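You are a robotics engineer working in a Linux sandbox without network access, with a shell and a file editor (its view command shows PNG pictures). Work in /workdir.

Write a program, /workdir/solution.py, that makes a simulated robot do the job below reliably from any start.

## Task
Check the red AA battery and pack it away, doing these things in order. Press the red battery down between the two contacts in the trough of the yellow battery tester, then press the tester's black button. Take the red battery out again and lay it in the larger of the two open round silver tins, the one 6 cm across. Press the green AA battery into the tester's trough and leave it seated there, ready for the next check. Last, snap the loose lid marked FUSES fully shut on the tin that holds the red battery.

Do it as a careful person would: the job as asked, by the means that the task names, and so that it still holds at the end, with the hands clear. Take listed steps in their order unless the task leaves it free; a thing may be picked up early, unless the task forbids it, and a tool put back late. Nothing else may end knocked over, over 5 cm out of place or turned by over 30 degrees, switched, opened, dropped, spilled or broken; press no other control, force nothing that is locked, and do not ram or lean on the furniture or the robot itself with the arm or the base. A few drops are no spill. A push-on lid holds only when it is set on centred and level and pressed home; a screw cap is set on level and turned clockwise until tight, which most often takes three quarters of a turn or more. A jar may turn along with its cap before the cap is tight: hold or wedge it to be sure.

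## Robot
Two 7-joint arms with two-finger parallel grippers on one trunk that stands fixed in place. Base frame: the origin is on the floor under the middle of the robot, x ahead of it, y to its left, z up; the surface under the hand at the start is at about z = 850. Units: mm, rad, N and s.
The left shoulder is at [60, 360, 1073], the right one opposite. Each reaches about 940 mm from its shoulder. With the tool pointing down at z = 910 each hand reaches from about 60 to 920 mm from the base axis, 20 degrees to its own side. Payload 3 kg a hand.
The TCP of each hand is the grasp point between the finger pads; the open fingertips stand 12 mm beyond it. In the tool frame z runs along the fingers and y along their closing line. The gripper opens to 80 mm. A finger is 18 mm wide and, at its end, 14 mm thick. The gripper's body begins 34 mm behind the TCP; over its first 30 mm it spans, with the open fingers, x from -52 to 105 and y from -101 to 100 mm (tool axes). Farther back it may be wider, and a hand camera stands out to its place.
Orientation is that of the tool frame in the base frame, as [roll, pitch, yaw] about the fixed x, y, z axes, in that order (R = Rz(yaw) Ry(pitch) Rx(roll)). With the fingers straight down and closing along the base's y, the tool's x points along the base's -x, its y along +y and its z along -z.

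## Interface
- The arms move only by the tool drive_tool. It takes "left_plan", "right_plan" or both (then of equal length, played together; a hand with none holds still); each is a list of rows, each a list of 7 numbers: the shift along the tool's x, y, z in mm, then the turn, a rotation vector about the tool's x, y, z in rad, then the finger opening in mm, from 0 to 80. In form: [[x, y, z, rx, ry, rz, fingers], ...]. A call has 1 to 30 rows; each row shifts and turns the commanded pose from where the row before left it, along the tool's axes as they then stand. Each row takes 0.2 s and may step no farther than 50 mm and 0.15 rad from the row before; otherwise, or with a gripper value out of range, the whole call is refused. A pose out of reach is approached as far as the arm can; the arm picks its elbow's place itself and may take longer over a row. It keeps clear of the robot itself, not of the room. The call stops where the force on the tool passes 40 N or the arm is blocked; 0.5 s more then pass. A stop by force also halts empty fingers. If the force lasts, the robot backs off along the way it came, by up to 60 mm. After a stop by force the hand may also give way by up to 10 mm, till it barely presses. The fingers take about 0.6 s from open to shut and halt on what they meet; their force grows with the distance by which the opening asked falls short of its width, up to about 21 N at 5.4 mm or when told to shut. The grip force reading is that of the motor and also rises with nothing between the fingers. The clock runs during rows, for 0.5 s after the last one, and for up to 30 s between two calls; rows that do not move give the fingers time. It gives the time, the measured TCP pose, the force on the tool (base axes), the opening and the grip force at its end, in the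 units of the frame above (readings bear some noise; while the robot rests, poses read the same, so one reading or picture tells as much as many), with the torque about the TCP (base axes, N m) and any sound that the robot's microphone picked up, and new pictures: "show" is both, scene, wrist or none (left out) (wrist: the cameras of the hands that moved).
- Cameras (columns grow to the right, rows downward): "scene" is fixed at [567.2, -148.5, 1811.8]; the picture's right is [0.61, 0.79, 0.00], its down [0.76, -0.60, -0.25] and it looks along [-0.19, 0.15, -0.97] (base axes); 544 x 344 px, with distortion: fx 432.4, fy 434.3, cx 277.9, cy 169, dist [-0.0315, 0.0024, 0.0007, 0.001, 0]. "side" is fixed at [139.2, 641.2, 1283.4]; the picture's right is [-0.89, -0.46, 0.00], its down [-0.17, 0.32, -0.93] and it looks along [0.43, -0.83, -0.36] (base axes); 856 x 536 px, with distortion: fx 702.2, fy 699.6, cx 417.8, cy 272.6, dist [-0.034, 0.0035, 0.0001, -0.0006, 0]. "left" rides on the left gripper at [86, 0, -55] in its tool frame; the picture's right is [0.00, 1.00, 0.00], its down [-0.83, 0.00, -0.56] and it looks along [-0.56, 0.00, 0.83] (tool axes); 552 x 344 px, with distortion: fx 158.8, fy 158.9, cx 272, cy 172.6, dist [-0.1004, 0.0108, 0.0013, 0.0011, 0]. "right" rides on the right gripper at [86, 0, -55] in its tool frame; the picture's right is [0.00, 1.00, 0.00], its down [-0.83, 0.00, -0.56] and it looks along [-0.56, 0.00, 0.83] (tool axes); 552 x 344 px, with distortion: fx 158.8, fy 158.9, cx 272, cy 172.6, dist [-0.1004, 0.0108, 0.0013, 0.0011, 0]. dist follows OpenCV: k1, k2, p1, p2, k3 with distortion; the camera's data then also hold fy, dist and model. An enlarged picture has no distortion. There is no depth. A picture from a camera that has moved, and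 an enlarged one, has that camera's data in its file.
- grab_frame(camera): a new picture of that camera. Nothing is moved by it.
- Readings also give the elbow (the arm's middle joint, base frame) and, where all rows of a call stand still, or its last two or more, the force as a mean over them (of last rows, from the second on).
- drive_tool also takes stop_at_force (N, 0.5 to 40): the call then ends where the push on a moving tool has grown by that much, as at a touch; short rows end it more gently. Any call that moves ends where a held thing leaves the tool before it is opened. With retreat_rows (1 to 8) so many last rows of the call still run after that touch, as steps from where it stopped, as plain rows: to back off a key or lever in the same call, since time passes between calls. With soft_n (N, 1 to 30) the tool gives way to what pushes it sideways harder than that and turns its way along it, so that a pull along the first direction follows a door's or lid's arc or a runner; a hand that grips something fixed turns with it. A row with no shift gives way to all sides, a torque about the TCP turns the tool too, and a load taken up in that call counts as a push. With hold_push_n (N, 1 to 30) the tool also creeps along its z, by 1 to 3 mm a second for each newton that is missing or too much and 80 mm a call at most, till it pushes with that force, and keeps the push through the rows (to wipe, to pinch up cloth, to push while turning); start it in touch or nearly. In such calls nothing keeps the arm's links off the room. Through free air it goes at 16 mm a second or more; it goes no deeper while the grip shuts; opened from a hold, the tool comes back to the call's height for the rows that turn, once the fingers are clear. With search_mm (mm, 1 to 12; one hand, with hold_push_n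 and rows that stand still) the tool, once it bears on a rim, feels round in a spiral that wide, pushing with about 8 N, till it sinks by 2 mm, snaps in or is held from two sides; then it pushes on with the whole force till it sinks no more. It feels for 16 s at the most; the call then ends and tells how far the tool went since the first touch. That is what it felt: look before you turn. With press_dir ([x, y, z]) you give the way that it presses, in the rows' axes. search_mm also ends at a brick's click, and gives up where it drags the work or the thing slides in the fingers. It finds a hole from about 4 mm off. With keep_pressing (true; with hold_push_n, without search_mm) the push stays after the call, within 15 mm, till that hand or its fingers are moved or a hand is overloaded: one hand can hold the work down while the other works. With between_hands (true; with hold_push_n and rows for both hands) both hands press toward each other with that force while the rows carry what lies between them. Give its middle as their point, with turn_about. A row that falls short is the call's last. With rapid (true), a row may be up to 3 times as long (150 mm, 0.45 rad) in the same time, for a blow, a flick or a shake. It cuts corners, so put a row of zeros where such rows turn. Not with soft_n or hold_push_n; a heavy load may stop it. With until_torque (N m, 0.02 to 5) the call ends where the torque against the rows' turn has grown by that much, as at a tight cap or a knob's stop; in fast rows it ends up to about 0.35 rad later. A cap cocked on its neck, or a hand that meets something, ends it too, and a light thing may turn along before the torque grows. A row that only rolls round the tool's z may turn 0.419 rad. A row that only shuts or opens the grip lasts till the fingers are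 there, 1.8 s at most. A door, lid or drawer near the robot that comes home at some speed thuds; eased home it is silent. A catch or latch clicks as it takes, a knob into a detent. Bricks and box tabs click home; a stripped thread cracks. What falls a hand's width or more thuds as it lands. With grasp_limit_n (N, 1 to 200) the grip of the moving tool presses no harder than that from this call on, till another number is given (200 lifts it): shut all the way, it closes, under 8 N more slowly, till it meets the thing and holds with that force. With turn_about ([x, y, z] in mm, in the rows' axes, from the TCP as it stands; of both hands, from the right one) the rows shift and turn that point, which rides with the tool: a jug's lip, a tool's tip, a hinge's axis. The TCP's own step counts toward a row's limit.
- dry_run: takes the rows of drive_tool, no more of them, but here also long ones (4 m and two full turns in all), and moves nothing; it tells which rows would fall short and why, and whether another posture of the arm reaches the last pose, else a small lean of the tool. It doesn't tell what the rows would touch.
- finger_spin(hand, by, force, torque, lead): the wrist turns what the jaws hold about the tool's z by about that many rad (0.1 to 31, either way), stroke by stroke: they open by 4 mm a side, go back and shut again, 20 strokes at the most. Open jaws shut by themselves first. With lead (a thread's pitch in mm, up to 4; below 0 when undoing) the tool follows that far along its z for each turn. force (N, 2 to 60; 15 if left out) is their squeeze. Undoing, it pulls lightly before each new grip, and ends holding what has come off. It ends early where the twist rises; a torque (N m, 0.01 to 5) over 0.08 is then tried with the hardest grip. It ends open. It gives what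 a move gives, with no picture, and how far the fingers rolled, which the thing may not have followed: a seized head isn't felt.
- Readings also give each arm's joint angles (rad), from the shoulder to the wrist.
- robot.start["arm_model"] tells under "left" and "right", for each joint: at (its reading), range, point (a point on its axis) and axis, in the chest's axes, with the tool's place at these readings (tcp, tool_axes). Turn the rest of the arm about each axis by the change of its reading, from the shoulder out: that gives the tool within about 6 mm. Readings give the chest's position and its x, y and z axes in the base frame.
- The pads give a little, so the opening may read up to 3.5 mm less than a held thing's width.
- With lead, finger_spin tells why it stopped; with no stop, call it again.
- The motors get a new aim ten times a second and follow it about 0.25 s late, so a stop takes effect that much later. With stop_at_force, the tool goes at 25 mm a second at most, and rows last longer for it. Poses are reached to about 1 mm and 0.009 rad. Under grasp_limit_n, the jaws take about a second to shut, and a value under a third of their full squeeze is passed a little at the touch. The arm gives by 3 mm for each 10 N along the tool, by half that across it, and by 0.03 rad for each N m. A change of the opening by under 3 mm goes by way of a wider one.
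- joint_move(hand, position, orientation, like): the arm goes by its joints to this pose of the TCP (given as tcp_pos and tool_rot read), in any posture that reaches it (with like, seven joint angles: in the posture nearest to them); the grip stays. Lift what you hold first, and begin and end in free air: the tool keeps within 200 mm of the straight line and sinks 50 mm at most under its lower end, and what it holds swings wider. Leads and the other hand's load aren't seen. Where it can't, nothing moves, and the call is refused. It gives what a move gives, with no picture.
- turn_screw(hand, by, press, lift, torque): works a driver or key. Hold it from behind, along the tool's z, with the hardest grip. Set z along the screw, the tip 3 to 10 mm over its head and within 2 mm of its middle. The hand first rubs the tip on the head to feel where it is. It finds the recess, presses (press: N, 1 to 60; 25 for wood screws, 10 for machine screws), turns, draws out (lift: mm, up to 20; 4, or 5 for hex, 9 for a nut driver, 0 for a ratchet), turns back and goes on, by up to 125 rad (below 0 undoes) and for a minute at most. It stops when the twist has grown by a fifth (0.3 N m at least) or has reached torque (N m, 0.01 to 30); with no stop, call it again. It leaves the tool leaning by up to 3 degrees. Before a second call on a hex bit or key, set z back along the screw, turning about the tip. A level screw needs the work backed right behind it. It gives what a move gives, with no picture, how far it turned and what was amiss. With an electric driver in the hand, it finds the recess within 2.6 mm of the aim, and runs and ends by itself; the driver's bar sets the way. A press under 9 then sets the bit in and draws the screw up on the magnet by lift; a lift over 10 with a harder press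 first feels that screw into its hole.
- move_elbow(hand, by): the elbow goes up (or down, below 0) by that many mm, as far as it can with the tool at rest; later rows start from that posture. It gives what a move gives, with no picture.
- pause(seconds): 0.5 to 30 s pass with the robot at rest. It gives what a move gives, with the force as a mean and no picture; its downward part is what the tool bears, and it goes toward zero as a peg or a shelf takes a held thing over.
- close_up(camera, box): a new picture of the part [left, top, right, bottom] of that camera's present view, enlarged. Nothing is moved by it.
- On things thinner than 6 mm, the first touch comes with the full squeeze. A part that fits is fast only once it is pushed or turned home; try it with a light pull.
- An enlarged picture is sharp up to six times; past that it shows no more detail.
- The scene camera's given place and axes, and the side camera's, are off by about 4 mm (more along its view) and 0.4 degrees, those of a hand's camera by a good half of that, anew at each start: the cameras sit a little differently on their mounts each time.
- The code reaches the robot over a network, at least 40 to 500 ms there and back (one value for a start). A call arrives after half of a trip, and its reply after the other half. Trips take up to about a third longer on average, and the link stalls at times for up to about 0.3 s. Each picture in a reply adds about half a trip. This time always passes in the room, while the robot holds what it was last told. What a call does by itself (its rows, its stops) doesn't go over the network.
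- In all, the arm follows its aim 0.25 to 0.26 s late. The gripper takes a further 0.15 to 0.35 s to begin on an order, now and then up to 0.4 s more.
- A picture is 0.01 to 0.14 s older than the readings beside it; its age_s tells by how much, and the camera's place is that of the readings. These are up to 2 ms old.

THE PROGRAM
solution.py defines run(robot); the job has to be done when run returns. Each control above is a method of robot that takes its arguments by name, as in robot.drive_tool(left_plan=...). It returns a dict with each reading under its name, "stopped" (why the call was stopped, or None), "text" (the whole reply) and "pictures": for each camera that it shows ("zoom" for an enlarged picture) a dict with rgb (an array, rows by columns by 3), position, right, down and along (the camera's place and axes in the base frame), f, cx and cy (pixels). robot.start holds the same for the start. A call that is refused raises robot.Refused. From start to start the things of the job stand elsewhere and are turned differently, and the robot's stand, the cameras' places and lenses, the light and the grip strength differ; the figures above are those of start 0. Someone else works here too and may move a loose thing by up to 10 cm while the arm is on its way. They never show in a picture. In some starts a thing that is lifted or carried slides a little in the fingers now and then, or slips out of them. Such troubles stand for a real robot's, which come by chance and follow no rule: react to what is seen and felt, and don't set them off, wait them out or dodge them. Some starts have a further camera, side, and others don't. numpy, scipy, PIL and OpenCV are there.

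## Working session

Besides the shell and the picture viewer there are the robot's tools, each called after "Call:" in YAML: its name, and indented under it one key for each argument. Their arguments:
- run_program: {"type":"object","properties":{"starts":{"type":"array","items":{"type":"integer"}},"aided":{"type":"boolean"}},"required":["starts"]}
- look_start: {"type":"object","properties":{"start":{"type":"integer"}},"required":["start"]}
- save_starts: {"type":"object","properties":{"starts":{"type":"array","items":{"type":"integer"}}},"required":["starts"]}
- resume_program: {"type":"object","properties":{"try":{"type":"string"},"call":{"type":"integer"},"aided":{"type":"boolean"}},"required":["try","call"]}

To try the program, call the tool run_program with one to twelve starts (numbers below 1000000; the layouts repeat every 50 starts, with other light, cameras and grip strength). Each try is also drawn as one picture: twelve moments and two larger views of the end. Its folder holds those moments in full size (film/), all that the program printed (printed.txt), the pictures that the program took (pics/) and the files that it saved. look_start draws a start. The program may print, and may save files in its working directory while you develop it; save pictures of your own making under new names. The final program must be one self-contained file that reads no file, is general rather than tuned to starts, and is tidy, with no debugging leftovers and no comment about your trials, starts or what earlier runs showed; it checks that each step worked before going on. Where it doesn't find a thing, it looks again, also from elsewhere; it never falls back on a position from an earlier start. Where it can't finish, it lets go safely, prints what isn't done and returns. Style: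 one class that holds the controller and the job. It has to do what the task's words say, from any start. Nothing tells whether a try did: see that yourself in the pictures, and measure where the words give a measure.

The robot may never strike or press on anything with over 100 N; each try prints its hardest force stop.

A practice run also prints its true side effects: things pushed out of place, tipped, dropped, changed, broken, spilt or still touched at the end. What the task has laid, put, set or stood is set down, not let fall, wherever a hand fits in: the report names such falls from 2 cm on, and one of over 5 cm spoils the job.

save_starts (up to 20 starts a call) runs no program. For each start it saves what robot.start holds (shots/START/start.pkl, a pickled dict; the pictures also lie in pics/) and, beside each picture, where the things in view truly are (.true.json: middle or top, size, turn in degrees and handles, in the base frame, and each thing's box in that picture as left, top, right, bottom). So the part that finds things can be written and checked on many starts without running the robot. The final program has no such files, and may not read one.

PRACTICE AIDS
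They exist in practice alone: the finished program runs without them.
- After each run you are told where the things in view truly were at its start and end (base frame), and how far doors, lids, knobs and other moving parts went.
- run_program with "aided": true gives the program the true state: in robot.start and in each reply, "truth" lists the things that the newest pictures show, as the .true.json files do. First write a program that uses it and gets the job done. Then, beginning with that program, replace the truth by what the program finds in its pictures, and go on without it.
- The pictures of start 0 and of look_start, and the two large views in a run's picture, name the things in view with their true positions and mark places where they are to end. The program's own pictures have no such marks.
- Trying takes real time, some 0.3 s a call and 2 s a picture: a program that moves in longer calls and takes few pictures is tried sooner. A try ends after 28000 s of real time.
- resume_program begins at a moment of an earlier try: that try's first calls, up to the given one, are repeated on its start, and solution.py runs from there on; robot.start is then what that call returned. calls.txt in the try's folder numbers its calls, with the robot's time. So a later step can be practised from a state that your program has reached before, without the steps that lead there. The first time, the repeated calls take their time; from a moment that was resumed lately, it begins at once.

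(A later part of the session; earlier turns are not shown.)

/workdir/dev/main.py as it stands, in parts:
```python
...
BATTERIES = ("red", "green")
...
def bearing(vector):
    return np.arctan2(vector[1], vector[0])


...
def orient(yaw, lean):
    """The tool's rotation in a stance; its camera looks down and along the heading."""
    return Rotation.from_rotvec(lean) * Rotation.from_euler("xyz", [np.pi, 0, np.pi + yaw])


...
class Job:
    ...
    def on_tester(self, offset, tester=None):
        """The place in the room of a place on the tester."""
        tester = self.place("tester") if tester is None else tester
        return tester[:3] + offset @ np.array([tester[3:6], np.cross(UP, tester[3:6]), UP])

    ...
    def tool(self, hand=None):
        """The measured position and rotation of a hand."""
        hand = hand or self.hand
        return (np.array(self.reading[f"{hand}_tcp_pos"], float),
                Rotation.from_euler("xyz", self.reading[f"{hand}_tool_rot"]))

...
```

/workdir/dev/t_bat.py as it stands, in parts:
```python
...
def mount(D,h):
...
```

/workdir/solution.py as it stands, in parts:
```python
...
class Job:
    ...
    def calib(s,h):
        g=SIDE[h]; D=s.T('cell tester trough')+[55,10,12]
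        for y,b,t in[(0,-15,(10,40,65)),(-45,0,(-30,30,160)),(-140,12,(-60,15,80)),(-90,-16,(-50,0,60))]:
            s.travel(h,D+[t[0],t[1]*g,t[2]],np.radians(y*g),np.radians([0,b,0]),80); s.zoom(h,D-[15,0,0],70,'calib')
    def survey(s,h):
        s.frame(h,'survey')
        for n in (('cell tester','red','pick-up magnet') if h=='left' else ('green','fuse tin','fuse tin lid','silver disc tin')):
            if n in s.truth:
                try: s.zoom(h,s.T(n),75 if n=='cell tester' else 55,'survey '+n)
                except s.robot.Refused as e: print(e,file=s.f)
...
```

```bash
cd /workdir; sed -n 420,1100p dev/main.py
```

```text
            if self.refresh(name):
                return self.known[name]
        raise RuntimeError(f"{name}: not where it was seen")

    def locate(self, name, goal=None):
        """Find a battery or the lid, with its height and tilt, from two viewpoints above it."""
        for _ in range(4):
            self.choose_hand(name, goal)
            pose, traces = self.known.pop(name), []
            yaw = bearing(pose[:3] - self.shoulder())
            above = np.r_[pose[:2], self.table + VIEW_HEIGHT] + 55 * heading(yaw)
            for aside in (-28, 28):
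                self.travel(self.within_reach(above + aside * heading(yaw + np.pi / 2), 10), yaw, opening=80)
                seen, edges = self.sight(name, pose, afresh=not traces)
                if seen is None:
                    break
                pose, traces = seen, traces + [edges]
            else:
                pose = self.fit(name, pose, traces, np.array(LOOKS[name]["spread"]) * 3, 10)
                pose, traces, share = self.refine(name, pose, traces, (2, 1))
                if share > 0.55 and pose[2] > self.table + 3:
                    self.known[name], self.last_view[name] = pose, traces[0]["view"]
                    return pose
        raise RuntimeError(f"{name}: not seen clearly")

    def calibrate(self):
        """Work out how the hand's camera really sits, from views of the tester's dial."""
        dial, traces = self.place("tester"), []
        outward = bearing(dial[:3] - self.shoulder())
        for turn, height in ((-2.4, 55), (-1.2, 70), (-0.3, 170), (0.6, 80)):
            position = self.within_reach(dial[:3] - 40 * heading(outward) + height * UP, 10)
            self.travel(position, outward + turn * SIDE[self.hand], opening=80)
            pose, edges = self.sight("tester", dial, afresh=not traces)
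            if pose is None:
                del self.known["tester"]
                raise RuntimeError("tester: not where it was seen")
            dial, traces = pose, traces + [edges]

        def solve(height_spread):
            spread = np.array([3, 3, 3, 0.006, 0.006, 0.006, 20, 20, height_spread, 0.1, 0.1, 0, 0.05])
            guess = np.r_[np.zeros(6), dial[:2], self.table + DIAL_HEIGHT, dial[3:6], 0]

            def errors(change):
                mount, pose = np.split(guess + change * spread, [6])
                gaps = [self.gaps("tester", pose, edges, self.remount(edges["view"], mount))[edges["good"]]
                        for edges in traces]
                return np.concatenate(gaps + [change])

            result = least_squares(errors, np.zeros(13), method="lm")
            mount, pose = np.split(guess + result.x * spread, [6])
            self.known["tester"] = np.r_[pose[:3], unit(pose[3:6]), 0]
            require(np.std(result.fun[:-13]) < 0.5, "tester: it moved while it was being measured")
            return mount

        if not self.table_felt:
            solve(20)
            self.feel_table()
        self.mount[self.hand] = solve(0)

    def feel_table(self):
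        """Take the table's height from a light touch on a bare corner of the tester's top."""
        spot = self.on_tester(SHELF + [0, -18, FINGERTIP])
        self.travel(spot + 20 * UP, self.easy_yaw(spot, bearing(self.known["tester"][3:6])), opening=0)
        require(self.touch(spot - 8 * UP, 2.5), "tester: its top was not felt")
        self.table = self.tool()[0][2] - FINGERTIP - SHELF[2] - DIAL_HEIGHT
        self.table_felt = True
        self.shift(20 * UP)

    def on_tester(self, offset, tester=None):
        """The place in the room of a place on the tester."""
        tester = self.place("tester") if tester is None else tester
        return tester[:3] + offset @ np.array([tester[3:6], np.cross(UP, tester[3:6]), UP])

    def in_trough(self, battery, slack=1.0):
        """Whether a battery lies between the tester's contacts."""
        axis = np.cross(UP, self.place("tester")[3:6])
        offset = battery[:3] - self.on_tester(SEAT)
        return (abs(offset @ axis) < 5 and np.linalg.norm(np.cross(offset, axis)) < 3 * slack
                and np.linalg.norm(np.cross(battery[3:6], axis)) < 0.08 * slack)

    def in_tin(self, battery):
        """Whether a battery, just located, lies flat on the floor of the tin."""
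        if battery[2] > self.table + TIN_FLOOR + BATTERY_RADIUS + 4 or abs(battery[5]) > 0.12:
            return False
        tin, edges = self.sight("tin", battery, afresh=True)
        if tin is None:
            return False
        self.known["tin"], self.last_view["tin"] = tin, edges["view"]
        return apart(battery, tin) < 17

    def on_tin(self, lid):
        """Whether the lid sits level over the tin's rim."""
        level = np.hypot(*lid[3:5]) < 0.09 and abs(lid[2] - self.table - SHUT_HEIGHT - 1) < 4
        return level and apart(lid, self.known.get("tin", lid)) < 25

    def clear_yaw(self, name, beyond=0):
        """A yaw at which the open fingers, and the lid held beyond a round thing, are over bare table."""
        centre, view = self.known[name][:3], self.last_view[name]
        around = np.array([centre + radius * heading(yaw) for radius in (45, 55, 65) for yaw in np.arange(0, 6.28, 0.1)])
        images = [self.tinted(view, tint) for tint in ("silver", "red", "yellow")]
        table = [np.nanmedian(self.sample(view, image, around)) for image in images]
        zone = [(ahead, sign * aside) for ahead in range(-14, 15, 4) for aside in range(39, 64, 4) for sign in (-1, 1)]
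        zone += [(ahead, aside) for ahead in range(40, beyond + 32, 6) for aside in range(-30, 31, 10)]

        def cost(yaw):
            points = centre + np.array(zone) @ [heading(yaw), heading(yaw + np.pi / 2)]
            unlike = [np.abs(self.sample(view, image, points) - usual) for image, usual in zip(images, table)]
            stretch = apart(centre + beyond * heading(yaw), self.shoulder()) - REACH
            return np.mean(np.max(unlike, axis=0) > 0.5) + 0.02 * abs(yaw - outward) + max(stretch, 0)

        outward = bearing(centre - self.shoulder())
        return min(outward + SIDE[self.hand] * np.arange(-2.4, 1.7, 0.2), key=cost)

    # ---------------------------------------------------------------- moving the arms

    def shoulder(self, hand=None):
        return np.array([60.0, 360.0 * SIDE[hand or self.hand], 0.0])

    def tool(self, hand=None):
        """The measured position and rotation of a hand."""
        hand = hand or self.hand
        return (np.array(self.reading[f"{hand}_tcp_pos"], float),
                Rotation.from_euler("xyz", self.reading[f"{hand}_tool_rot"]))

    def width(self):
        return self.reading[f"{self.hand}_width"]

    def measured_stance(self):
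        position, rotation = self.tool()
        lean = Rotation.align_vectors([rotation.apply(UP)], [-UP])[0]
        yaw = bearing((lean.inv() * rotation).apply([-1, 0, 0]))
        return position, self.easy_yaw(position, yaw, 2 * np.pi), lean.as_rotvec()

    def middle_yaw(self, position):
        """The yaw at which the wrist is in the middle of its range."""
        return bearing(position[:3] - self.shoulder()) - 0.79 * SIDE[self.hand]

    def easy_yaw(self, position, yaw, period=np.pi):
        """Of the yaws that differ by whole periods, the one that strains the wrist least."""
        middle = self.middle_yaw(position)
        return middle + (yaw - middle + period / 2) % period - period / 2

    def within_reach(self, position, margin):
        excess = max(apart(position, self.shoulder()) - REACH + margin, 0)
        return position - excess * heading(bearing(position - self.shoulder()))

    def drive(self, way, step, opening=None, rest=0, **options):
        """Drive the hand through stances in one go. Tells whether it was stopped."""
        hand = self.hand
        self.opening[hand] = self.opening[hand] if opening is None else opening
        rows = []
        for begin, end in zip([self.aim[hand]] + way, way):
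            shift, spin, tilt = (later - earlier for earlier, later in zip(begin, end))
            count = int(max(np.linalg.norm(shift) / step, (abs(spin) + np.linalg.norm(tilt)) / 0.145) + 0.999) or 1
            turns = [orient(begin[1] + part * spin, begin[2] + part * tilt) for part in np.linspace(0, 1, count + 1)]
            rows += [np.r_[before.inv().apply(shift / count), (before.inv() * after).as_rotvec()]
                     for before, after in zip(turns, turns[1:])]
        rows = [[*map(float, row), float(self.opening[hand])] for row in rows + [np.zeros(6)] * rest]
        for first in range(0, len(rows), 30):
            self.reading = self.call("drive_tool", **{f"{hand}_plan": rows[first:first + 30]}, **options)
            if self.reading["stopped"]:
                break
        stopped = bool(self.reading["stopped"])

        # Rows are relative, so the commanded stance is tracked here and kept true to the readings.
        position, rotation = self.tool()
        target, yaw, lean = way[-1]
        if (rotation * orient(yaw, lean).inv()).magnitude() > 0.015:
            self.aim[hand] = self.measured_stance()
        elif stopped or "hold_push_n" in options or np.linalg.norm(position - target) > 4:
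            self.aim[hand] = position, yaw, lean
        else:
            self.aim[hand] = target + 0.3 * (position - target), yaw, lean
        if self.held and self.width() < self.held["width"] - 5:
            name, self.held = self.held["name"], None
            raise RuntimeError(f"{name}: slipped out of the fingers")
        return stopped

    def move(self, *way, step=20, opening=None):
        """Move through free air and make sure of arriving."""
        way = list(way)
        for _ in range(3):
            require(not self.drive(way, step, opening, rest=1), self.reading["stopped"])
            if np.linalg.norm(self.tool()[0] - way[-1][0]) <= 4:
                return
            way = way[-1:]
        raise RuntimeError(f"{self.hand} hand: it can't get to {np.round(way[-1][0])}")

    def shift(self, offset):
        position, yaw, lean = self.aim[self.hand]
        self.move((position + offset, yaw, lean), step=12)

    def travel(self, target, yaw, lean=UPRIGHT, opening=None, gap=CARRY_GAP):
        """Go up, across and down to a stance; a carried thing is kept low and moved gently."""
        position, *attitude = self.aim[self.hand]
        safe = self.table + (gap + self.held["hang"] if self.held else CLEAR_HEIGHT)
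        way = [(np.r_[position[:2], safe], *attitude)] if position[2] < safe - 3 else []
        way.append((np.r_[target[:2], max(target[2], safe)], yaw, lean))
        if target[2] < safe - 0.1:
            way.append((target, yaw, lean))
        self.move(*way, step=22 if self.held else 45, opening=opening)

    def touch(self, target, force):
        """Feel toward a position, slowly at the last. Tells whether the hand met something."""
        position, yaw, lean = self.aim[self.hand]
        backs = np.arange(min(np.linalg.norm(target - position), 12) // 1.5, -1, -1) * 1.5
        way = [(target + back * unit(position - target), yaw, lean) for back in backs]
        return self.drive(way, 3, stop_at_force=force)

    def push(self, force, seconds):
        """Press along the fingers with a force. Gives the height of the fingertips over the table."""
        self.drive([self.aim[self.hand]], 3, rest=round(seconds / 0.2), hold_push_n=force)
        return self.tool()[0][2] - FINGERTIP - self.table

    def fingers(self, opening):
        self.drive([self.aim[self.hand]], 3, opening)

    def park(self, hand):
        """Put an empty hand well out of the other's way."""
        self.hand = hand
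        rest = np.array([430, 400 * SIDE[hand], self.table + 240])
        if np.linalg.norm(self.aim[hand][0] - rest) > 20:
            self.travel(rest, 0)

    def use(self, hand):
        self.park(OTHER[hand])
        self.hand = hand

    def choose_hand(self, name, goal):
        """Change to a calibrated hand that reaches a thing and, if one does, its goal too."""
        places = [self.on_tester(SEAT) if each == "tester" else self.place(each) for each in (name, goal) if each]

        def cost(hand):
            excess = [max(apart(place, self.shoulder(hand)) - REACH + 25, 0) for place in places]
            return 10 * excess[0] + sum(excess) + (hand != self.hand) + apart(places[0], self.shoulder(hand)) / 1e4

        hand = min(SIDE, key=cost)
        self.use(hand)
        if hand not in self.mount:
            self.calibrate()

    # ---------------------------------------------------------------- holding things

    def grasp(self, name, pose, width):
        """Shut the fingers on a thing and note how it lies between them."""
        self.fingers(0)
        require(abs(self.width() - width) < 4, f"{name}: the fingers missed it")
        self.known.pop(name, None)
        self.held = {"name": name, "width": self.width()}
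        self.note_hold(pose)

    def note_hold(self, pose):
        position, rotation = self.tool()
        offset = rotation.inv().apply(pose[:3] - position) * [1, 0, 1]
        under = LID_HEIGHT if self.held["name"] == "lid" else BATTERY_RADIUS
        self.held.update(offset=offset, direction=rotation.inv().apply(pose[3:6]), hang=offset[2] + under)

    def held_pose(self):
        position, rotation = self.tool()
        return np.r_[position + rotation.apply(self.held["offset"]), rotation.apply(self.held["direction"]), 0]

    def check_hold(self):
        """Measure how the held thing lies in the fingers now, since it may have slid."""
        pose, _ = self.sight(self.held["name"], self.held_pose())
        require(pose is not None, f"{self.held['name']}: it lies askew in the fingers")
        self.note_hold(pose)

    def holding_at(self, point, yaw, lean=UPRIGHT):
        """The stance that brings the held thing's point to a place."""
        return point - orient(yaw, lean).apply(self.held["offset"]), yaw, lean

    def release(self, play):
        """Open the fingers a little and draw them straight back, noting where the thing is left."""
        name, opening = self.held["name"], self.held["width"] + play
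        self.known[name], self.held = self.held_pose(), None
        self.fingers(opening)
        self.shift(self.tool()[1].apply([0, 0, -30]))

    def set_down(self, surface, yaw, gap=CARRY_GAP):
        """Carry the held thing to a place on a level surface and lower it till it rests there."""
        point = surface + (self.held["hang"] - self.held["offset"][2]) * UP
        position = self.holding_at(point, yaw)[0]
        self.travel(position + (gap - surface[2] + self.table) * UP, yaw, gap=gap)
        require(self.touch(position - 5 * UP, 2), "nothing was felt under the held thing")

    def to_shelf(self):
        """Rest the held battery on the tester's top, parallel to the trough."""
        shelf = self.on_tester(SHELF)
        across = abs(self.held["direction"][0]) > 0.5
        yaw = self.easy_yaw(shelf, bearing(self.known["tester"][3:6]) + across * np.pi / 2)
        if apart(self.tool()[0], shelf) < 40 and abs(self.held["direction"][2]) < 0.1:
            self.set_down(shelf, yaw, gap=DIAL_HEIGHT + 7)
        else:
            self.set_down(shelf, yaw)

    def let_go(self):
        """After a setback, put down what is held where it is safe, and lift the hand clear."""
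        def put_back():
            origin = self.origin.get(self.held["name"])
            if origin is not None and apart(origin, self.shoulder()) < REACH:
                self.set_down(np.r_[origin[:2], self.table], self.easy_yaw(origin, origin[2]))
            else:
                require(self.held["name"] in BATTERIES, "there is no place for the lid")
                self.to_shelf()
            self.release(6)

        def lower_here():
            self.touch(np.r_[self.aim[self.hand][0][:2], self.table + FINGERTIP], 2)
            self.release(6)

        for way_out in (put_back, lower_here):
            try:
                if self.held:
                    way_out()
            except (RuntimeError, self.robot.Refused) as trouble:
                print(f"While letting go: {trouble}")
        self.held = None
        for _ in range(2):
            position, yaw, lean = self.aim[self.hand]
            self.drive([(np.r_[position[:2], max(position[2], self.table + CLEAR_HEIGHT)], yaw, lean)], 15,
                       max(self.opening[self.hand], 20))

    # ---------------------------------------------------------------- the batteries

    def trough_attitude(self, tester):
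        """The yaw and lean at which the fingers fit into the trough."""
        yaw = self.easy_yaw(tester, bearing(tester[3:6]) + np.pi / 2)
        return yaw, -TROUGH_LEAN * np.cross(UP, tester[3:6])

    def is_seated(self, battery):
        """Whether a battery, just located, is in the trough of the tester as it stands now."""
        if battery[2] < self.table + DIAL_HEIGHT + SEAT[2] - 4:
            return False
        if "tester" in self.known:
            self.refresh("tester")
        return self.in_trough(battery)

    def take_battery(self, name, battery, seated):
        """Pick up a located battery, ending with a deep, level and central grip on it."""
        axis = battery[3:6]
        propped = abs(axis[2]) > 0.12
        point = battery[:3] + 12 * propped * np.sign(axis[2]) * axis
        yaw, lean = self.trough_attitude(self.known["tester"]) if seated else (self.easy_yaw(point, bearing(axis)), UPRIGHT)
        along = orient(yaw, lean).apply(UP)
        self.travel(point - 52 * along, yaw, lean, opening=23 if seated else 25)
        require(self.refresh(name), f"{name}: it has been moved")
        if battery[2] < self.table + BATTERY_RADIUS + 2.5:
            self.origin[name] = np.r_[battery[:2], yaw]
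        self.touch(point + (GRIP_DEPTH - FINGERTIP) * along, 2)
        if (self.tool()[0] - point) @ along + FINGERTIP > -1.5:
            self.grasp(name, battery, 2 * BATTERY_RADIUS - 1)
        else:
            self.shift(-30 * along)
            require(not seated and not propped, f"{name}: the fingers don't fit round it")
            self.grasp_by_ends(name, battery)
        if not self.holds_firmly():
            self.grip_deeper(name)

    def grasp_by_ends(self, name, battery):
        """Grasp a battery that lies against the tester or the tin by its two ends."""
        neighbour = min((self.place(each) for each in ("tester", "tin")), key=lambda pose: apart(pose, battery))
        aside = unit(np.cross(UP, battery[3:6]))
        point = battery[:3] + 4 * aside * np.sign((battery - neighbour)[:3] @ aside)
        self.travel(point + 40 * UP, self.easy_yaw(point, bearing(aside)), opening=62)
        self.touch(point + (FINGERTIP - GRIP_DEPTH) * UP, 2)
        require(self.tool()[0][2] < point[2] + FINGERTIP - 1, f"{name}: the fingers don't fit round it")
        self.grasp(name, battery, 49.5)

    def holds_firmly(self):
        (along, _, depth), direction = self.held["offset"], self.held["direction"]
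        return abs(along) < 5 and depth < FINGERTIP - 1.5 and np.hypot(*direction[1:]) < 0.09

    def grip_deeper(self, name):
        """Rest a battery that only the fingertips hold on the tester's top, and take it properly."""
        self.to_shelf()
        (along, _, _), direction = self.held["offset"], self.held["direction"]
        if abs(along) > 4 or np.hypot(*direction[1:]) > 0.09:
            self.release(6)
            raise RuntimeError(f"{name}: put down to be taken afresh")
        battery, self.held = self.held_pose(), None
        battery[2] = self.on_tester(SHELF)[2] + BATTERY_RADIUS
        self.fingers(17.5)
        self.touch(np.r_[self.aim[self.hand][0][:2], battery[2] + FINGERTIP - GRIP_DEPTH], 3)
        self.grasp(name, battery, 2 * BATTERY_RADIUS - 1)
        self.check_hold()
        require(self.holds_firmly(), f"{name}: the grip on it is poor")

    def lower_battery(self, point, yaw, lean, above, tolerance):
        """Lower the held battery onto a place, aiming by a last look at how it lies in the fingers."""
        self.move(self.holding_at(point + above * UP, yaw, lean))
        self.check_hold()
        require(np.hypot(*self.held["direction"][1:]) < 0.12, f"{self.held['name']}: it has tipped in the fingers")
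        self.move(self.holding_at(point + (above - 1) * UP, yaw, lean))
        touched = self.touch(self.holding_at(point - 4 * UP, yaw, lean)[0], 2.5)
        require(touched and self.held_pose()[2] < point[2] + tolerance, f"{self.held['name']}: it didn't go in")
        self.shift(0.8 * UP)
        self.release(5.5)

    def hand_over_if_needed(self, name, place):
        """Leave the held battery on the tester for the other hand if its goal is out of reach."""
        if apart(place, self.shoulder()) > REACH + 5:
            self.to_shelf()
            self.release(6)
            raise RuntimeError(f"{name}: left for the other hand")

    def seat(self, name):
        """Put a battery between the tester's contacts and press it down."""
        battery = self.locate(name, "tester")
        if not self.is_seated(battery):
            self.take_battery(name, battery, seated=False)
            height = self.table + CARRY_GAP + BATTERY_RADIUS
            tester = self.approach("tester", lambda tester: self.holding_at(
                np.r_[self.on_tester(SEAT, tester)[:2], height], *self.trough_attitude(tester)))
            self.lower_battery(self.on_tester(SEAT), *self.trough_attitude(tester), above=17, tolerance=7.5)
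        self.over_tester(SEAT + 45 * UP, name)
        top = self.on_tester(SEAT) + (BATTERY_RADIUS + FINGERTIP) * UP
        self.shift(top + 10 * UP - self.aim[self.hand][0])
        self.touch(top - 4 * UP, 6)
        proud = self.tool()[0][2] - top[2]
        self.shift(20 * UP)
        require(abs(proud) < 1.3, f"{name}: it is not down in the trough")

    def over_tester(self, offset, name):
        """Bring the shut fingers over a place on the tester, and see that a battery is in the trough."""
        self.approach("tester", lambda tester: (self.on_tester(offset, tester), self.trough_attitude(tester)[0]), 0)
        battery, _ = self.sight(name, self.known[name])
        require(battery is not None and self.in_trough(battery, slack=2), f"{name}: it is not in the trough")
        self.known[name] = battery

    def test_red(self):
        """Seat the red battery and press the tester's button home."""
        self.seat("red")
        self.over_tester(BUTTON + 45 * UP, "red")
        button = self.on_tester(BUTTON)
        self.shift(button + (FINGERTIP + 3) * UP - self.aim[self.hand][0])
        height = self.push(8, 2.4)
        self.shift(25 * UP)
        require(abs(height - (button[2] - self.table - BUTTON_TRAVEL)) < 1.3, "the button didn't go down")

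    def pack_red(self):
        """Take the red battery out of the tester and lay it in the large tin."""
        battery = self.locate("red", "tin")
        if self.in_tin(battery):
            return
        self.take_battery("red", battery, self.is_seated(battery))
        self.hand_over_if_needed("red", self.place("tin"))
        yaw = self.easy_yaw(self.known["tin"], self.aim[self.hand][1], 2 * np.pi)
        height = self.table + CARRY_GAP + BATTERY_RADIUS
        tin = self.approach("tin", lambda tin: self.holding_at(np.r_[tin[:2], height], yaw))
        floor = np.r_[tin[:2], self.table + TIN_FLOOR + BATTERY_RADIUS]
        self.lower_battery(floor, yaw, UPRIGHT, above=RIM_HEIGHT + 2, tolerance=3.5)
        require(self.in_tin(self.locate("red")), "red: it doesn't lie in the tin")

    # ---------------------------------------------------------------- the lid

    def take_lid(self, lid):
        """Pick up the located lid by its side."""
        tilted = np.hypot(*lid[3:5]) > 0.09
        yaw = self.easy_yaw(lid, bearing(lid[3:6])) if tilted else self.clear_yaw("lid")
        self.travel(lid[:3] + 52 * UP, yaw, opening=78)
        require(self.refresh("lid"), "lid: it has been moved")
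        if lid[2] < self.table + LID_HEIGHT + 2.5:
            self.origin["lid"] = np.r_[lid[:2], yaw]
        self.touch(lid[:3] + (FINGERTIP - LID_HEIGHT + 2.2) * UP, 2.5)
        require(self.tool()[0][2] - FINGERTIP < lid[2] - 4, "lid: the fingers don't fit round it")
        self.grasp("lid", lid, 2 * LID_RADIUS)

    def hook_lid(self):
        """Hook the held lid's low edge behind the tin's rim, draw it against the rim and level it."""
        height = self.table + CARRY_GAP + LID_HEIGHT

        def beyond(tin):
            yaw = self.clear_yaw("tin", beyond=40)
            return self.holding_at(np.r_[tin[:2], height] + 40 * heading(yaw), yaw)

        tin = self.approach("tin", beyond)
        view = self.last_view["tin"]
        if np.mean(self.sample(view, self.tinted(view, "red"), grid(tin[:3], 20, 1)) > 0.65) < 0.08:
            return False
        yaw = self.aim[self.hand][1]
        back = -heading(yaw)
        hinge = np.cross(UP, back)

        def stance(outside, tilt, below):
            """With the lid so tilted, its low edge is so far outside the rim and so far below it."""
            edge = tin[:3] + (RIM_RADIUS + 0.5 + outside) * back - below * UP
            top = edge + Rotation.from_rotvec(tilt * hinge).apply(LID_HEIGHT * UP - (RIM_RADIUS + 0.5) * back)
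            return self.holding_at(top, yaw, (tilt - np.arcsin(self.held["direction"][0])) * hinge)

        self.check_hold()
        self.move(stance(6, HOOK_TILT, -10))
        self.check_hold()
        require(np.hypot(*self.held["direction"][:2]) < 0.14, "lid: it has tipped in the fingers")
        way = [stance(6, HOOK_TILT, -8), stance(6, HOOK_TILT, 3.2), stance(-3, HOOK_TILT, 3.2)]
        way += [stance(-3 - 4 * part, HOOK_TILT * (1 - part), 3.2 + part) for part in np.linspace(0, 1, 8)[1:]]
        require(not self.drive(way, 2, stop_at_force=5) or self.snapped, "lid: it caught on the rim")
        self.touch(self.aim[self.hand][0] - 10 * UP, 4)
        self.release(11)
        return True

    def shut_tin(self):
        """Set the lid on the tin and press it till it has snapped fully shut."""
        lid = self.locate("lid", "tin")
        if not self.snapped and (self.jammed or not self.on_tin(lid)):
            self.jammed = False
            self.take_lid(lid)
            if not self.hook_lid():
                self.let_go()
                self.pack_red()
                raise RuntimeError("red: it had to be laid in the tin again")
            lid = self.locate("lid")
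            require(self.snapped or self.on_tin(lid), "lid: it doesn't sit on the tin")
        self.travel(lid[:3] + (FINGERTIP + 8) * UP, self.aim[self.hand][1], opening=0)
        self.touch(lid[:3] + (FINGERTIP - 4) * UP, 3)
        for force in (22, 30):
            height = self.push(force, 2.8)
            shut = self.snapped and height < SHUT_HEIGHT + 2
            if shut:
                break
        self.shift(30 * UP)
        self.jammed = not shut
        require(shut, "lid: it didn't snap shut")

    def confirm_green(self):
        """See that the green battery is still seated."""
        if not self.is_seated(self.locate("green")):
            self.seat("green")

    # ---------------------------------------------------------------- the job

    def survey(self):
        """Note what can be seen from where the hands stand, and begin with the hand nearer the red battery."""
        for name, first in (("tester", "left"), ("red", "left"), ("green", "right"), ("tin", "right"), ("lid", "right")):
            any(self.scan(name, camera) for camera in (first, OTHER[first]))
        if "red" in self.known:
            self.hand = min(SIDE, key=lambda hand: apart(self.known["red"], self.shoulder(hand)))
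        self.use(self.hand)

    def achieve(self, step):
        """Try a step till it has worked. Tells whether it has."""
        for _ in range(ATTEMPTS):
            try:
                step()
                return True
            except (RuntimeError, self.robot.Refused) as setback:
                print(f"Setback: {setback}")
                self.let_go()
        return False

    def withdraw(self):
        for hand in (self.hand, OTHER[self.hand]):
            self.park(hand)

    def run(self):
        steps = [
            ("seat the red battery in the tester and press the button", self.test_red),
            ("lay the red battery in the large tin", self.pack_red),
            ("seat the green battery in the tester", lambda: self.seat("green")),
            ("snap the lid shut on the tin", self.shut_tin),
            ("confirm that the green battery is still seated", self.confirm_green),
        ]
        self.achieve(self.survey)
        while steps and self.achieve(steps[0][1]):
            print(f"Done: {steps.pop(0)[0]}")
        for words, _ in steps:
            print(f"NOT done: {words}")
        self.achieve(self.withdraw)


def run(robot):
    Job(robot).run()
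```

```bash
cd /workdir; ls runs | tail -30; ls runs/015_start3; cat dev/summ.py; sed -n 1,80p dev/tour.py; cat runs/015_start3/calls.txt | head -20
```

```text
003_start0
004_start0
005_start0
006_start0
007_start0
008_start0
009_start0
010_start0
011_start0
012_start0
013_start1
013_start2
014_start1
015_start15
015_start22
015_start27
015_start3
015_start4
015_start6
calls.txt
data.pkl
film
film.png
log.txt
pics
printed.txt
solution.py
import json,glob,pickle,sys
import numpy as np
def things(s):
    d={}
    for f in sorted(glob.glob(f'shots/{s}/pics/*.true.json')):
        for t in json.load(open(f))['things']:
            k=(t['name'],tuple(t.get('centre',t.get('top'))))
            d.setdefault(k,t)
    return list(d.values())
if __name__=='__main__':
  for s in range(30):
    st=pickle.load(open(f'shots/{s}/start.pkl','rb'))
    print('---',s,list(st['pictures']),st['left_tcp_pos'],st['right_tcp_pos'],st['left_tool_rot'],st['chest position'], st['pictures']['scene']['position'])
    for t in sorted(things(s),key=lambda t:t['name']):
        if 'contact' in t['name'] or 'tare' in t['name']: continue
        print('   ',t['name'],t.get('centre',t.get('top')),t.get('size'),t.get('yaw'),t.get('tilt'))
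import pickle
import cv2
import numpy as np
from scipy.spatial.transform import Rotation as Rot
np.set_printoptions(precision=1,suppress=True,linewidth=200)
UP=np.array([0,0,1.]); SIDE={'left':1,'right':-1}; NO=np.zeros(3)
def orient(yaw,lean=NO): return Rot.from_rotvec(lean)*Rot.from_euler('xyz',[np.pi,0,np.pi+yaw])
def wrap(a,period=2*np.pi): return (a+period/2)%period-period/2
def project(c,P):
    P=np.asarray(P,float)-c['position']
    z=P@c['along']; x=P@c['right']/z; y=P@c['down']/z
    if 'dist' in c:
        k1,k2,p1,p2,k3=c['dist']; r2=x*x+y*y; s=1+k1*r2+k2*r2**2+k3*r2**3
        x,y=x*s+2*p1*x*y+p2*(r2+2*x*x), y*s+p1*(r2+2*y*y)+2*p2*x*y
    return np.stack([c['cx']+c['f']*x,c['cy']+c.get('fy',c['f'])*y],-1)
MOUNT=np.array([[0,1,0],[-.8275,0,-.5615],[-.5615,0,.8275]])
class Job:
    def __init__(s,robot):
        s.robot=robot; s.r=robot.start; s.w={h:80 for h in SIDE}; s.cmd={}; s.data=[]; s.f=open('log.txt','w'); s.truth={}; s.note(s.r)
        s.red0=None
        for h in SIDE: s.sync(h)
    def note(s,r):
        for t in r.get('truth') or []:
            n=t['name']
            if n=='aa battery':
                if 'red' not in s.truth: n='red'
                elif 'green' not in s.truth: n='green'
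                elif 'blue' not in s.truth and r is s.robot.start: n='blue'
                else:
                    if t['tilt']==13 and t['yaw']==-82 and t['foot_top_z'][0]==848: continue
                    n=s.which(t,r)
            s.truth[n]=t
        if r.get('stopped') and 'as was asked' not in r['stopped']: print('   STOP',r['stopped'],file=s.f)
        for l in r['text'].split('\n'):
            if 'heard' in l: print('   ',l,file=s.f)
    def which(s,t,r):
        L=[u for u in r['truth'] if u['name']=='aa battery' and not(u['tilt']==13 and u['yaw']==-82)]
        if len(L)==2: return 'red' if t is L[0] else 'green'
        still=[n for n in('red','green') if np.linalg.norm(np.subtract(s.truth[n]['centre'],t['centre']))<4]
        return still[0] if still else s.active
    def T(s,n): t=s.truth[n]; return np.array(t.get('centre',t.get('top')),float)
    def log(s,h,tag):
        r=s.r; print(tag,r['time'],s.pose(h)[0],'F',r[h+'_force'],'w',r[h+'_width'],r[h+'_grasp_force'],(r['stopped'] or '')[:110],file=s.f); s.f.flush()
    def pose(s,h): return np.array(s.r[h+'_tcp_pos'],float),Rot.from_euler('xyz',s.r[h+'_tool_rot'])
    def mid(s,h,p): return np.arctan2(p[1]-360*SIDE[h],p[0]-60)-.79*SIDE[h]
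    def near(s,h,p,yaw,period=np.pi): m=s.mid(h,p); return m+wrap(yaw-m,period)
    def sync(s,h):
        p,R=s.pose(h); z=R.apply(UP); a=np.cross(-UP,z); n=np.linalg.norm(a); lean=a*(np.arcsin(n)/n if n>1e-9 else 1)
        x=(Rot.from_rotvec(-lean)*R).apply([1,0,0]); s.cmd[h]=(p,s.near(h,p,np.arctan2(-x[1],-x[0]),2*np.pi),lean)
    def move(s,h,way,w=None,step=45,hold=0,**k):
        w=s.w[h] if w is None else w; s.w[h]=w; rows=[]; a=a0=s.cmd[h]
        for b in way:
            turn=abs(b[1]-a[1])+np.linalg.norm(b[2]-a[2]); n=int(max(1,np.ceil(np.linalg.norm(b[0]-a[0])/step),np.ceil(turn/.145)))
            Rs=[orient(a[1]+(b[1]-a[1])*t,a[2]+(b[2]-a[2])*t) for t in np.linspace(0,1,n+1)]
            rows+=[[*R0.inv().apply((b[0]-a[0])/n),*(R0.inv()*R1).as_rotvec(),w] for R0,R1 in zip(Rs,Rs[1:])]; a=b
        rows=np.array(rows+[[0]*6+[w]]*hold,float).tolist(); s.cmd[h]=a
        for i in range(0,len(rows),30):
            s.r=s.robot.drive_tool(**{h+'_plan':rows[i:i+30]},**k); s.note(s.r)
            if s.r['stopped']: break
        p,R=s.pose(h); err=np.linalg.norm(p-a[0]); rot=(R*orient(a[1],a[2]).inv()).magnitude()
        if s.r['stopped'] and 'as was asked' not in s.r['stopped']: s.log(h,'!! stop '+s.r['stopped'])
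        if (err>2.5 or rot>.012) and not k: s.log(h,'!! short %.1f %.3f'%(err,rot)+' '+str([l for l in s.r['text'].split('\n') if ':' not in l[:24]])[:150])
        if rot>.015: s.sync(h)
        elif s.r['stopped'] or 'hold_push_n' in k or err>5: s.cmd[h]=(p,a[1],a[2])
        else: s.cmd[h]=(a[0]+.25*(p-a[0]),a[1],a[2])
        return not s.r['stopped']
    def travel(s,h,p,yaw,lean=NO,w=None,z=925,step=45,**k):
        a=s.cmd[h]; way=[]
        if a[0][2]<z-1: way.append((np.array([*a[0][:2],z]),a[1],a[2]))
        way.append((np.array([p[0],p[1],max(p[2],z)]),yaw,lean))
        if p[2]<z: way.append((np.array(p),yaw,lean))
        return s.move(h,way,w,step,hold=1,**k)
    def shift(s,h,d,w=None,step=20,**k):
        a=s.cmd[h]; return s.move(h,[(a[0]+d,a[1],a[2])],w,step,**k)
    def grip(s,h,w): s.shift(h,NO,w); s.log(h,'grip %s'%w)
    def rec(s,tag,h,pic,r):
        d={k:v for k,v in pic.items() if k!='rgb'}; d['png']=cv2.imencode('.png',pic['rgb'])[1]
        s.data.append(dict(tag=tag,hand=h,pic=d,tcp=s.r[h+'_tcp_pos'],rot=s.r[h+'_tool_rot'],width=s.r[h+'_width'],truth=dict(s.truth)))
    def frame(s,h,tag):
        r=s.robot.grab_frame(camera=h); s.note(r); s.rec(tag,h,r['pictures'][h],r)
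1 0.2 s grab_frame
2 0.5 s close_up
3 0.8 s close_up
4 1.1 s close_up
5 3.1 s drive_tool
6 3.4 s grab_frame
7 6.0 s drive_tool
8 6.2 s close_up
9 8.8 s drive_tool
10 9.0 s close_up
11 12.6 s drive_tool
12 12.8 s close_up
13 15.8 s drive_tool
14 16.0 s close_up
15 16.3 s grab_frame
16 19.9 s drive_tool
17 20.1 s close_up
18 23.5 s drive_tool
19 23.8 s close_up
20 25.4 s drive_tool
```

```bash
cd /workdir; ls runs/015_start3/pics | head; cat > dev/tail.py <<'EOF'


# ======================= development logging =======================
import sys as _sys
import traceback as _tb
np.set_printoptions(precision=2, suppress=True, linewidth=220)


class Logged(Job):
    def __init__(self, robot):
        self.f = open("log.txt", "w")
        self.n = 0
        self.truth = {}
        self.note(robot.start)
        super().__init__(robot)

    def log(self, *a):
        print(*a, file=self.f, flush=True)

    def note(self, r):
        bats = [t for t in r.get("truth") or [] if t["name"] == "aa battery" and not (t["tilt"] == 13 and t["yaw"] == -82)]
        self.bats = bats or getattr(self, "bats", [])
        for t in r.get("truth") or []:
            self.truth[t["name"]] = t

    def chain(self):
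        names, f = [], _sys._getframe(2)
        while f:
            if f.f_code.co_name in ("achieve", "run"):
                break
            if not f.f_code.co_name.startswith("<") and (not names or names[-1] != f.f_code.co_name):
                names.append(f.f_code.co_name)
            f = f.f_back
        return ">".join(names[::-1])

    def call(self, control, **k):
        r = super().call(control, **k)
        self.n += 1
        self.note(r)
        if control == "drive_tool":
            h = self.hand
            heard = [l for l in r["text"].splitlines() if "heard" in l]
            self.log(f"{self.n:3d} t{r['time']:.1f} {h[0]} {self.chain()} rows{len(k[h + '_plan'])}", r[h + "_tcp_pos"], "F", r[h + "_force"], "w", r[h + "_width"],
                     ("STOP " + r["stopped"][:90]) if r["stopped"] else "", *heard)
        return r

    def drive(self, way, step, opening=None, rest=0, **options):
        out = super().drive(way, step, opening, rest, **options)
        p, R = self.tool()
        e, a = p - way[-1][0], (R * orient(*way[-1][1:]).inv()).magnitude()
        if not options and (np.linalg.norm(e) > 1.5 or a > 0.01):
            self.log("       err", e, round(a, 3))
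        return out

    def versus(self, name, pose):
        if pose is None:
            return ""
        if name in BATTERIES:
            if not self.bats:
                return ""
            t = min(self.bats, key=lambda t: np.linalg.norm(np.array(t["centre"]) - pose[:3]))
            return f"dT {pose[:3] - t['centre']} dyaw {(np.degrees(bearing(pose[3:6])) - t['yaw'] + 180) % 360 - 180:.1f} tilt {t['tilt']}"
        t = self.truth.get({"tin": "fuse tin", "lid": "fuse tin lid", "tester": "cell tester trough"}[name])
        if not t:
            return ""
        c = np.array(t.get("centre", t.get("top")), float)
        p = self.on_tester(np.array([-54., -12, 0]), pose) if name == "tester" else pose[:3]
        return f"dT {p - c}"

    def refine(self, name, guess, traces, reaches):
        out = super().refine(name, guess, traces, reaches)
        self.share = out[2]
        if len(traces) > 1:
            self.log("       stereo", name, out[0], round(out[2], 2), self.versus(name, out[0]))
        return out

    def sight(self, name, guess, afresh=False, camera=None):
        self.share = -1
        pose, edges = super().sight(name, guess, afresh, camera)
        self.log(f"{self.n:3d}    sight {self.chain()}", name, "afresh" if afresh else "", camera or "", pose if pose is not None else f"NONE at {guess[:3]}", round(self.share, 2), self.versus(name, pose))
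        return pose, edges

    def note_hold(self, pose):
        super().note_hold(pose)
        self.log("       hold", self.held["offset"], self.held["direction"])

    def calibrate(self):
        super().calibrate()
        self.log("       CAL", self.hand, self.mount[self.hand] * [1, 1, 1, 1000, 1000, 1000], "table", round(self.table, 2), self.known["tester"], self.versus("tester", self.known["tester"]))

    def achieve(self, step):
        def wrapped():
            try:
                step()
            except BaseException as e:
                self.log("!!!!", repr(e))
                if not isinstance(e, RuntimeError):
                    _tb.print_exc(file=self.f)
                raise
        return super().achieve(wrapped)


def run(robot):
    Logged(robot).run()
EOF
cat > dev/build.sh <<'EOF'
#!/bin/bash
cd /workdir
cat dev/main.py dev/tail.py $@ > solution.py
python3 -m py_compile solution.py && echo built
EOF
chmod +x dev/build.sh; dev/build.sh
```

```text
000_left.json
000_left.png
000_right.json
000_right.png
000_scene.json
000_scene.png
000_side.json
000_side.png
001_left.json
001_left.png
built
```

Call:
run_program:
  starts: [1]
  aided: true

```text
start 1: the program ran to its end; ended at 347 s after 247 calls; force stops 0; side effects: none; picture: runs/016_start1/film.png
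truly, at the start (base frame, mm): aa battery middle [621.0, 229.0, 857.0], turned 133.0 degrees; cell tester trough top [611.0, 70.0, 862.0], turned -90.0 degrees; cell tester test button middle [665.0, 39.0, 876.0], slid to -0.0 (shut 0.0, open 5.0); fuse tin middle [587.0, -325.0, 862.0], turned 63.0 degrees; aa battery middle [574.0, -14.0, 857.0], turned -151.0 degrees; cell tester spring contact middle [611.0, 100.0, 869.0], slid to -0.0 (shut 0.0, open 1.0); cell tester middle [644.0, 70.0, 862.0], turned -90.0 degrees; aa battery middle [737.0, 350.0, 857.0], turned -82.0 degrees; fuse tin lid middle [590.0, -210.0, 856.0], turned -90.0 degrees; kitchen scale tare button middle [764.0, -5.0, 869.0], slid to -0.0 (shut 0.0, open 2.0); kitchen scale middle [850.0, 50.0, 859.0], turned -90.0 degrees; steel parts dish middle [925.0, 235.0, 871.0], turned -90.0 degrees; screw tin lid middle [880.0, 375.0, 867.0], turned -90.0 degrees; pick-up magnet middle [740.0, -80.0, 872.0], turned -90.0 degrees; screw tin middle [880.0, 375.0, 861.0], turned -90.0 degrees
truly, at the end (base frame, mm): aa battery middle [593.0, -325.0, 861.0], turned 89.0 degrees; cell tester trough top [613.0, 72.0, 862.0], turned -91.0 degrees; cell tester test button middle [666.0, 40.0, 876.0], slid to -0.0 (shut 0.0, open 5.0); fuse tin middle [595.0, -325.0, 862.0], turned 64.0 degrees; aa battery middle [615.0, 73.0, 869.0], turned -91.0 degrees; fuse tin lid middle [595.0, -325.0, 870.0], turned -102.0 degrees; aa battery middle [737.0, 350.0, 857.0], turned -82.0 degrees; cell tester spring contact middle [614.0, 101.0, 869.0], slid to -0.0 (shut 0.0, open 1.0)
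truly, parts that move: cell tester test button slides from 0 (shut) to 5 (open) mm: -0 at the start, -0 to 5 on the way, -0 at the end; cell tester spring contact slides from 0 (shut) to 1 (open) mm: -0 at the start, -0 to 0.2 on the way, -0 at the end; kitchen scale tare button slides from 0 (shut) to 2 (open) mm: -0 at the start, -0 to -0 on the way, -0 at the end; cell tester plunger contact slides from 0 (shut) to 7 (open) mm: 0 at the start, 0 to 5.2 on the way, 0 at the end; blue binder clip jaw turns from 0 (shut) to 38 (open) degrees: -0 at the start, -0 to -0 on the way, -0 at the end
Done: seat the red battery in the tester and press the button
Setback: red: the grip on it is poor
Done: lay the red battery in the large tin
Setback: green: it didn't go in
Setback: green: it didn't go in
Setback: green: slipped out of the fingers
Setback: green: it didn't go in
Setback: green: it is not in the trough
Done: seat the green battery in the tester
Done: snap the lid shut on the tin
Done: confirm that the green battery is still seated
```

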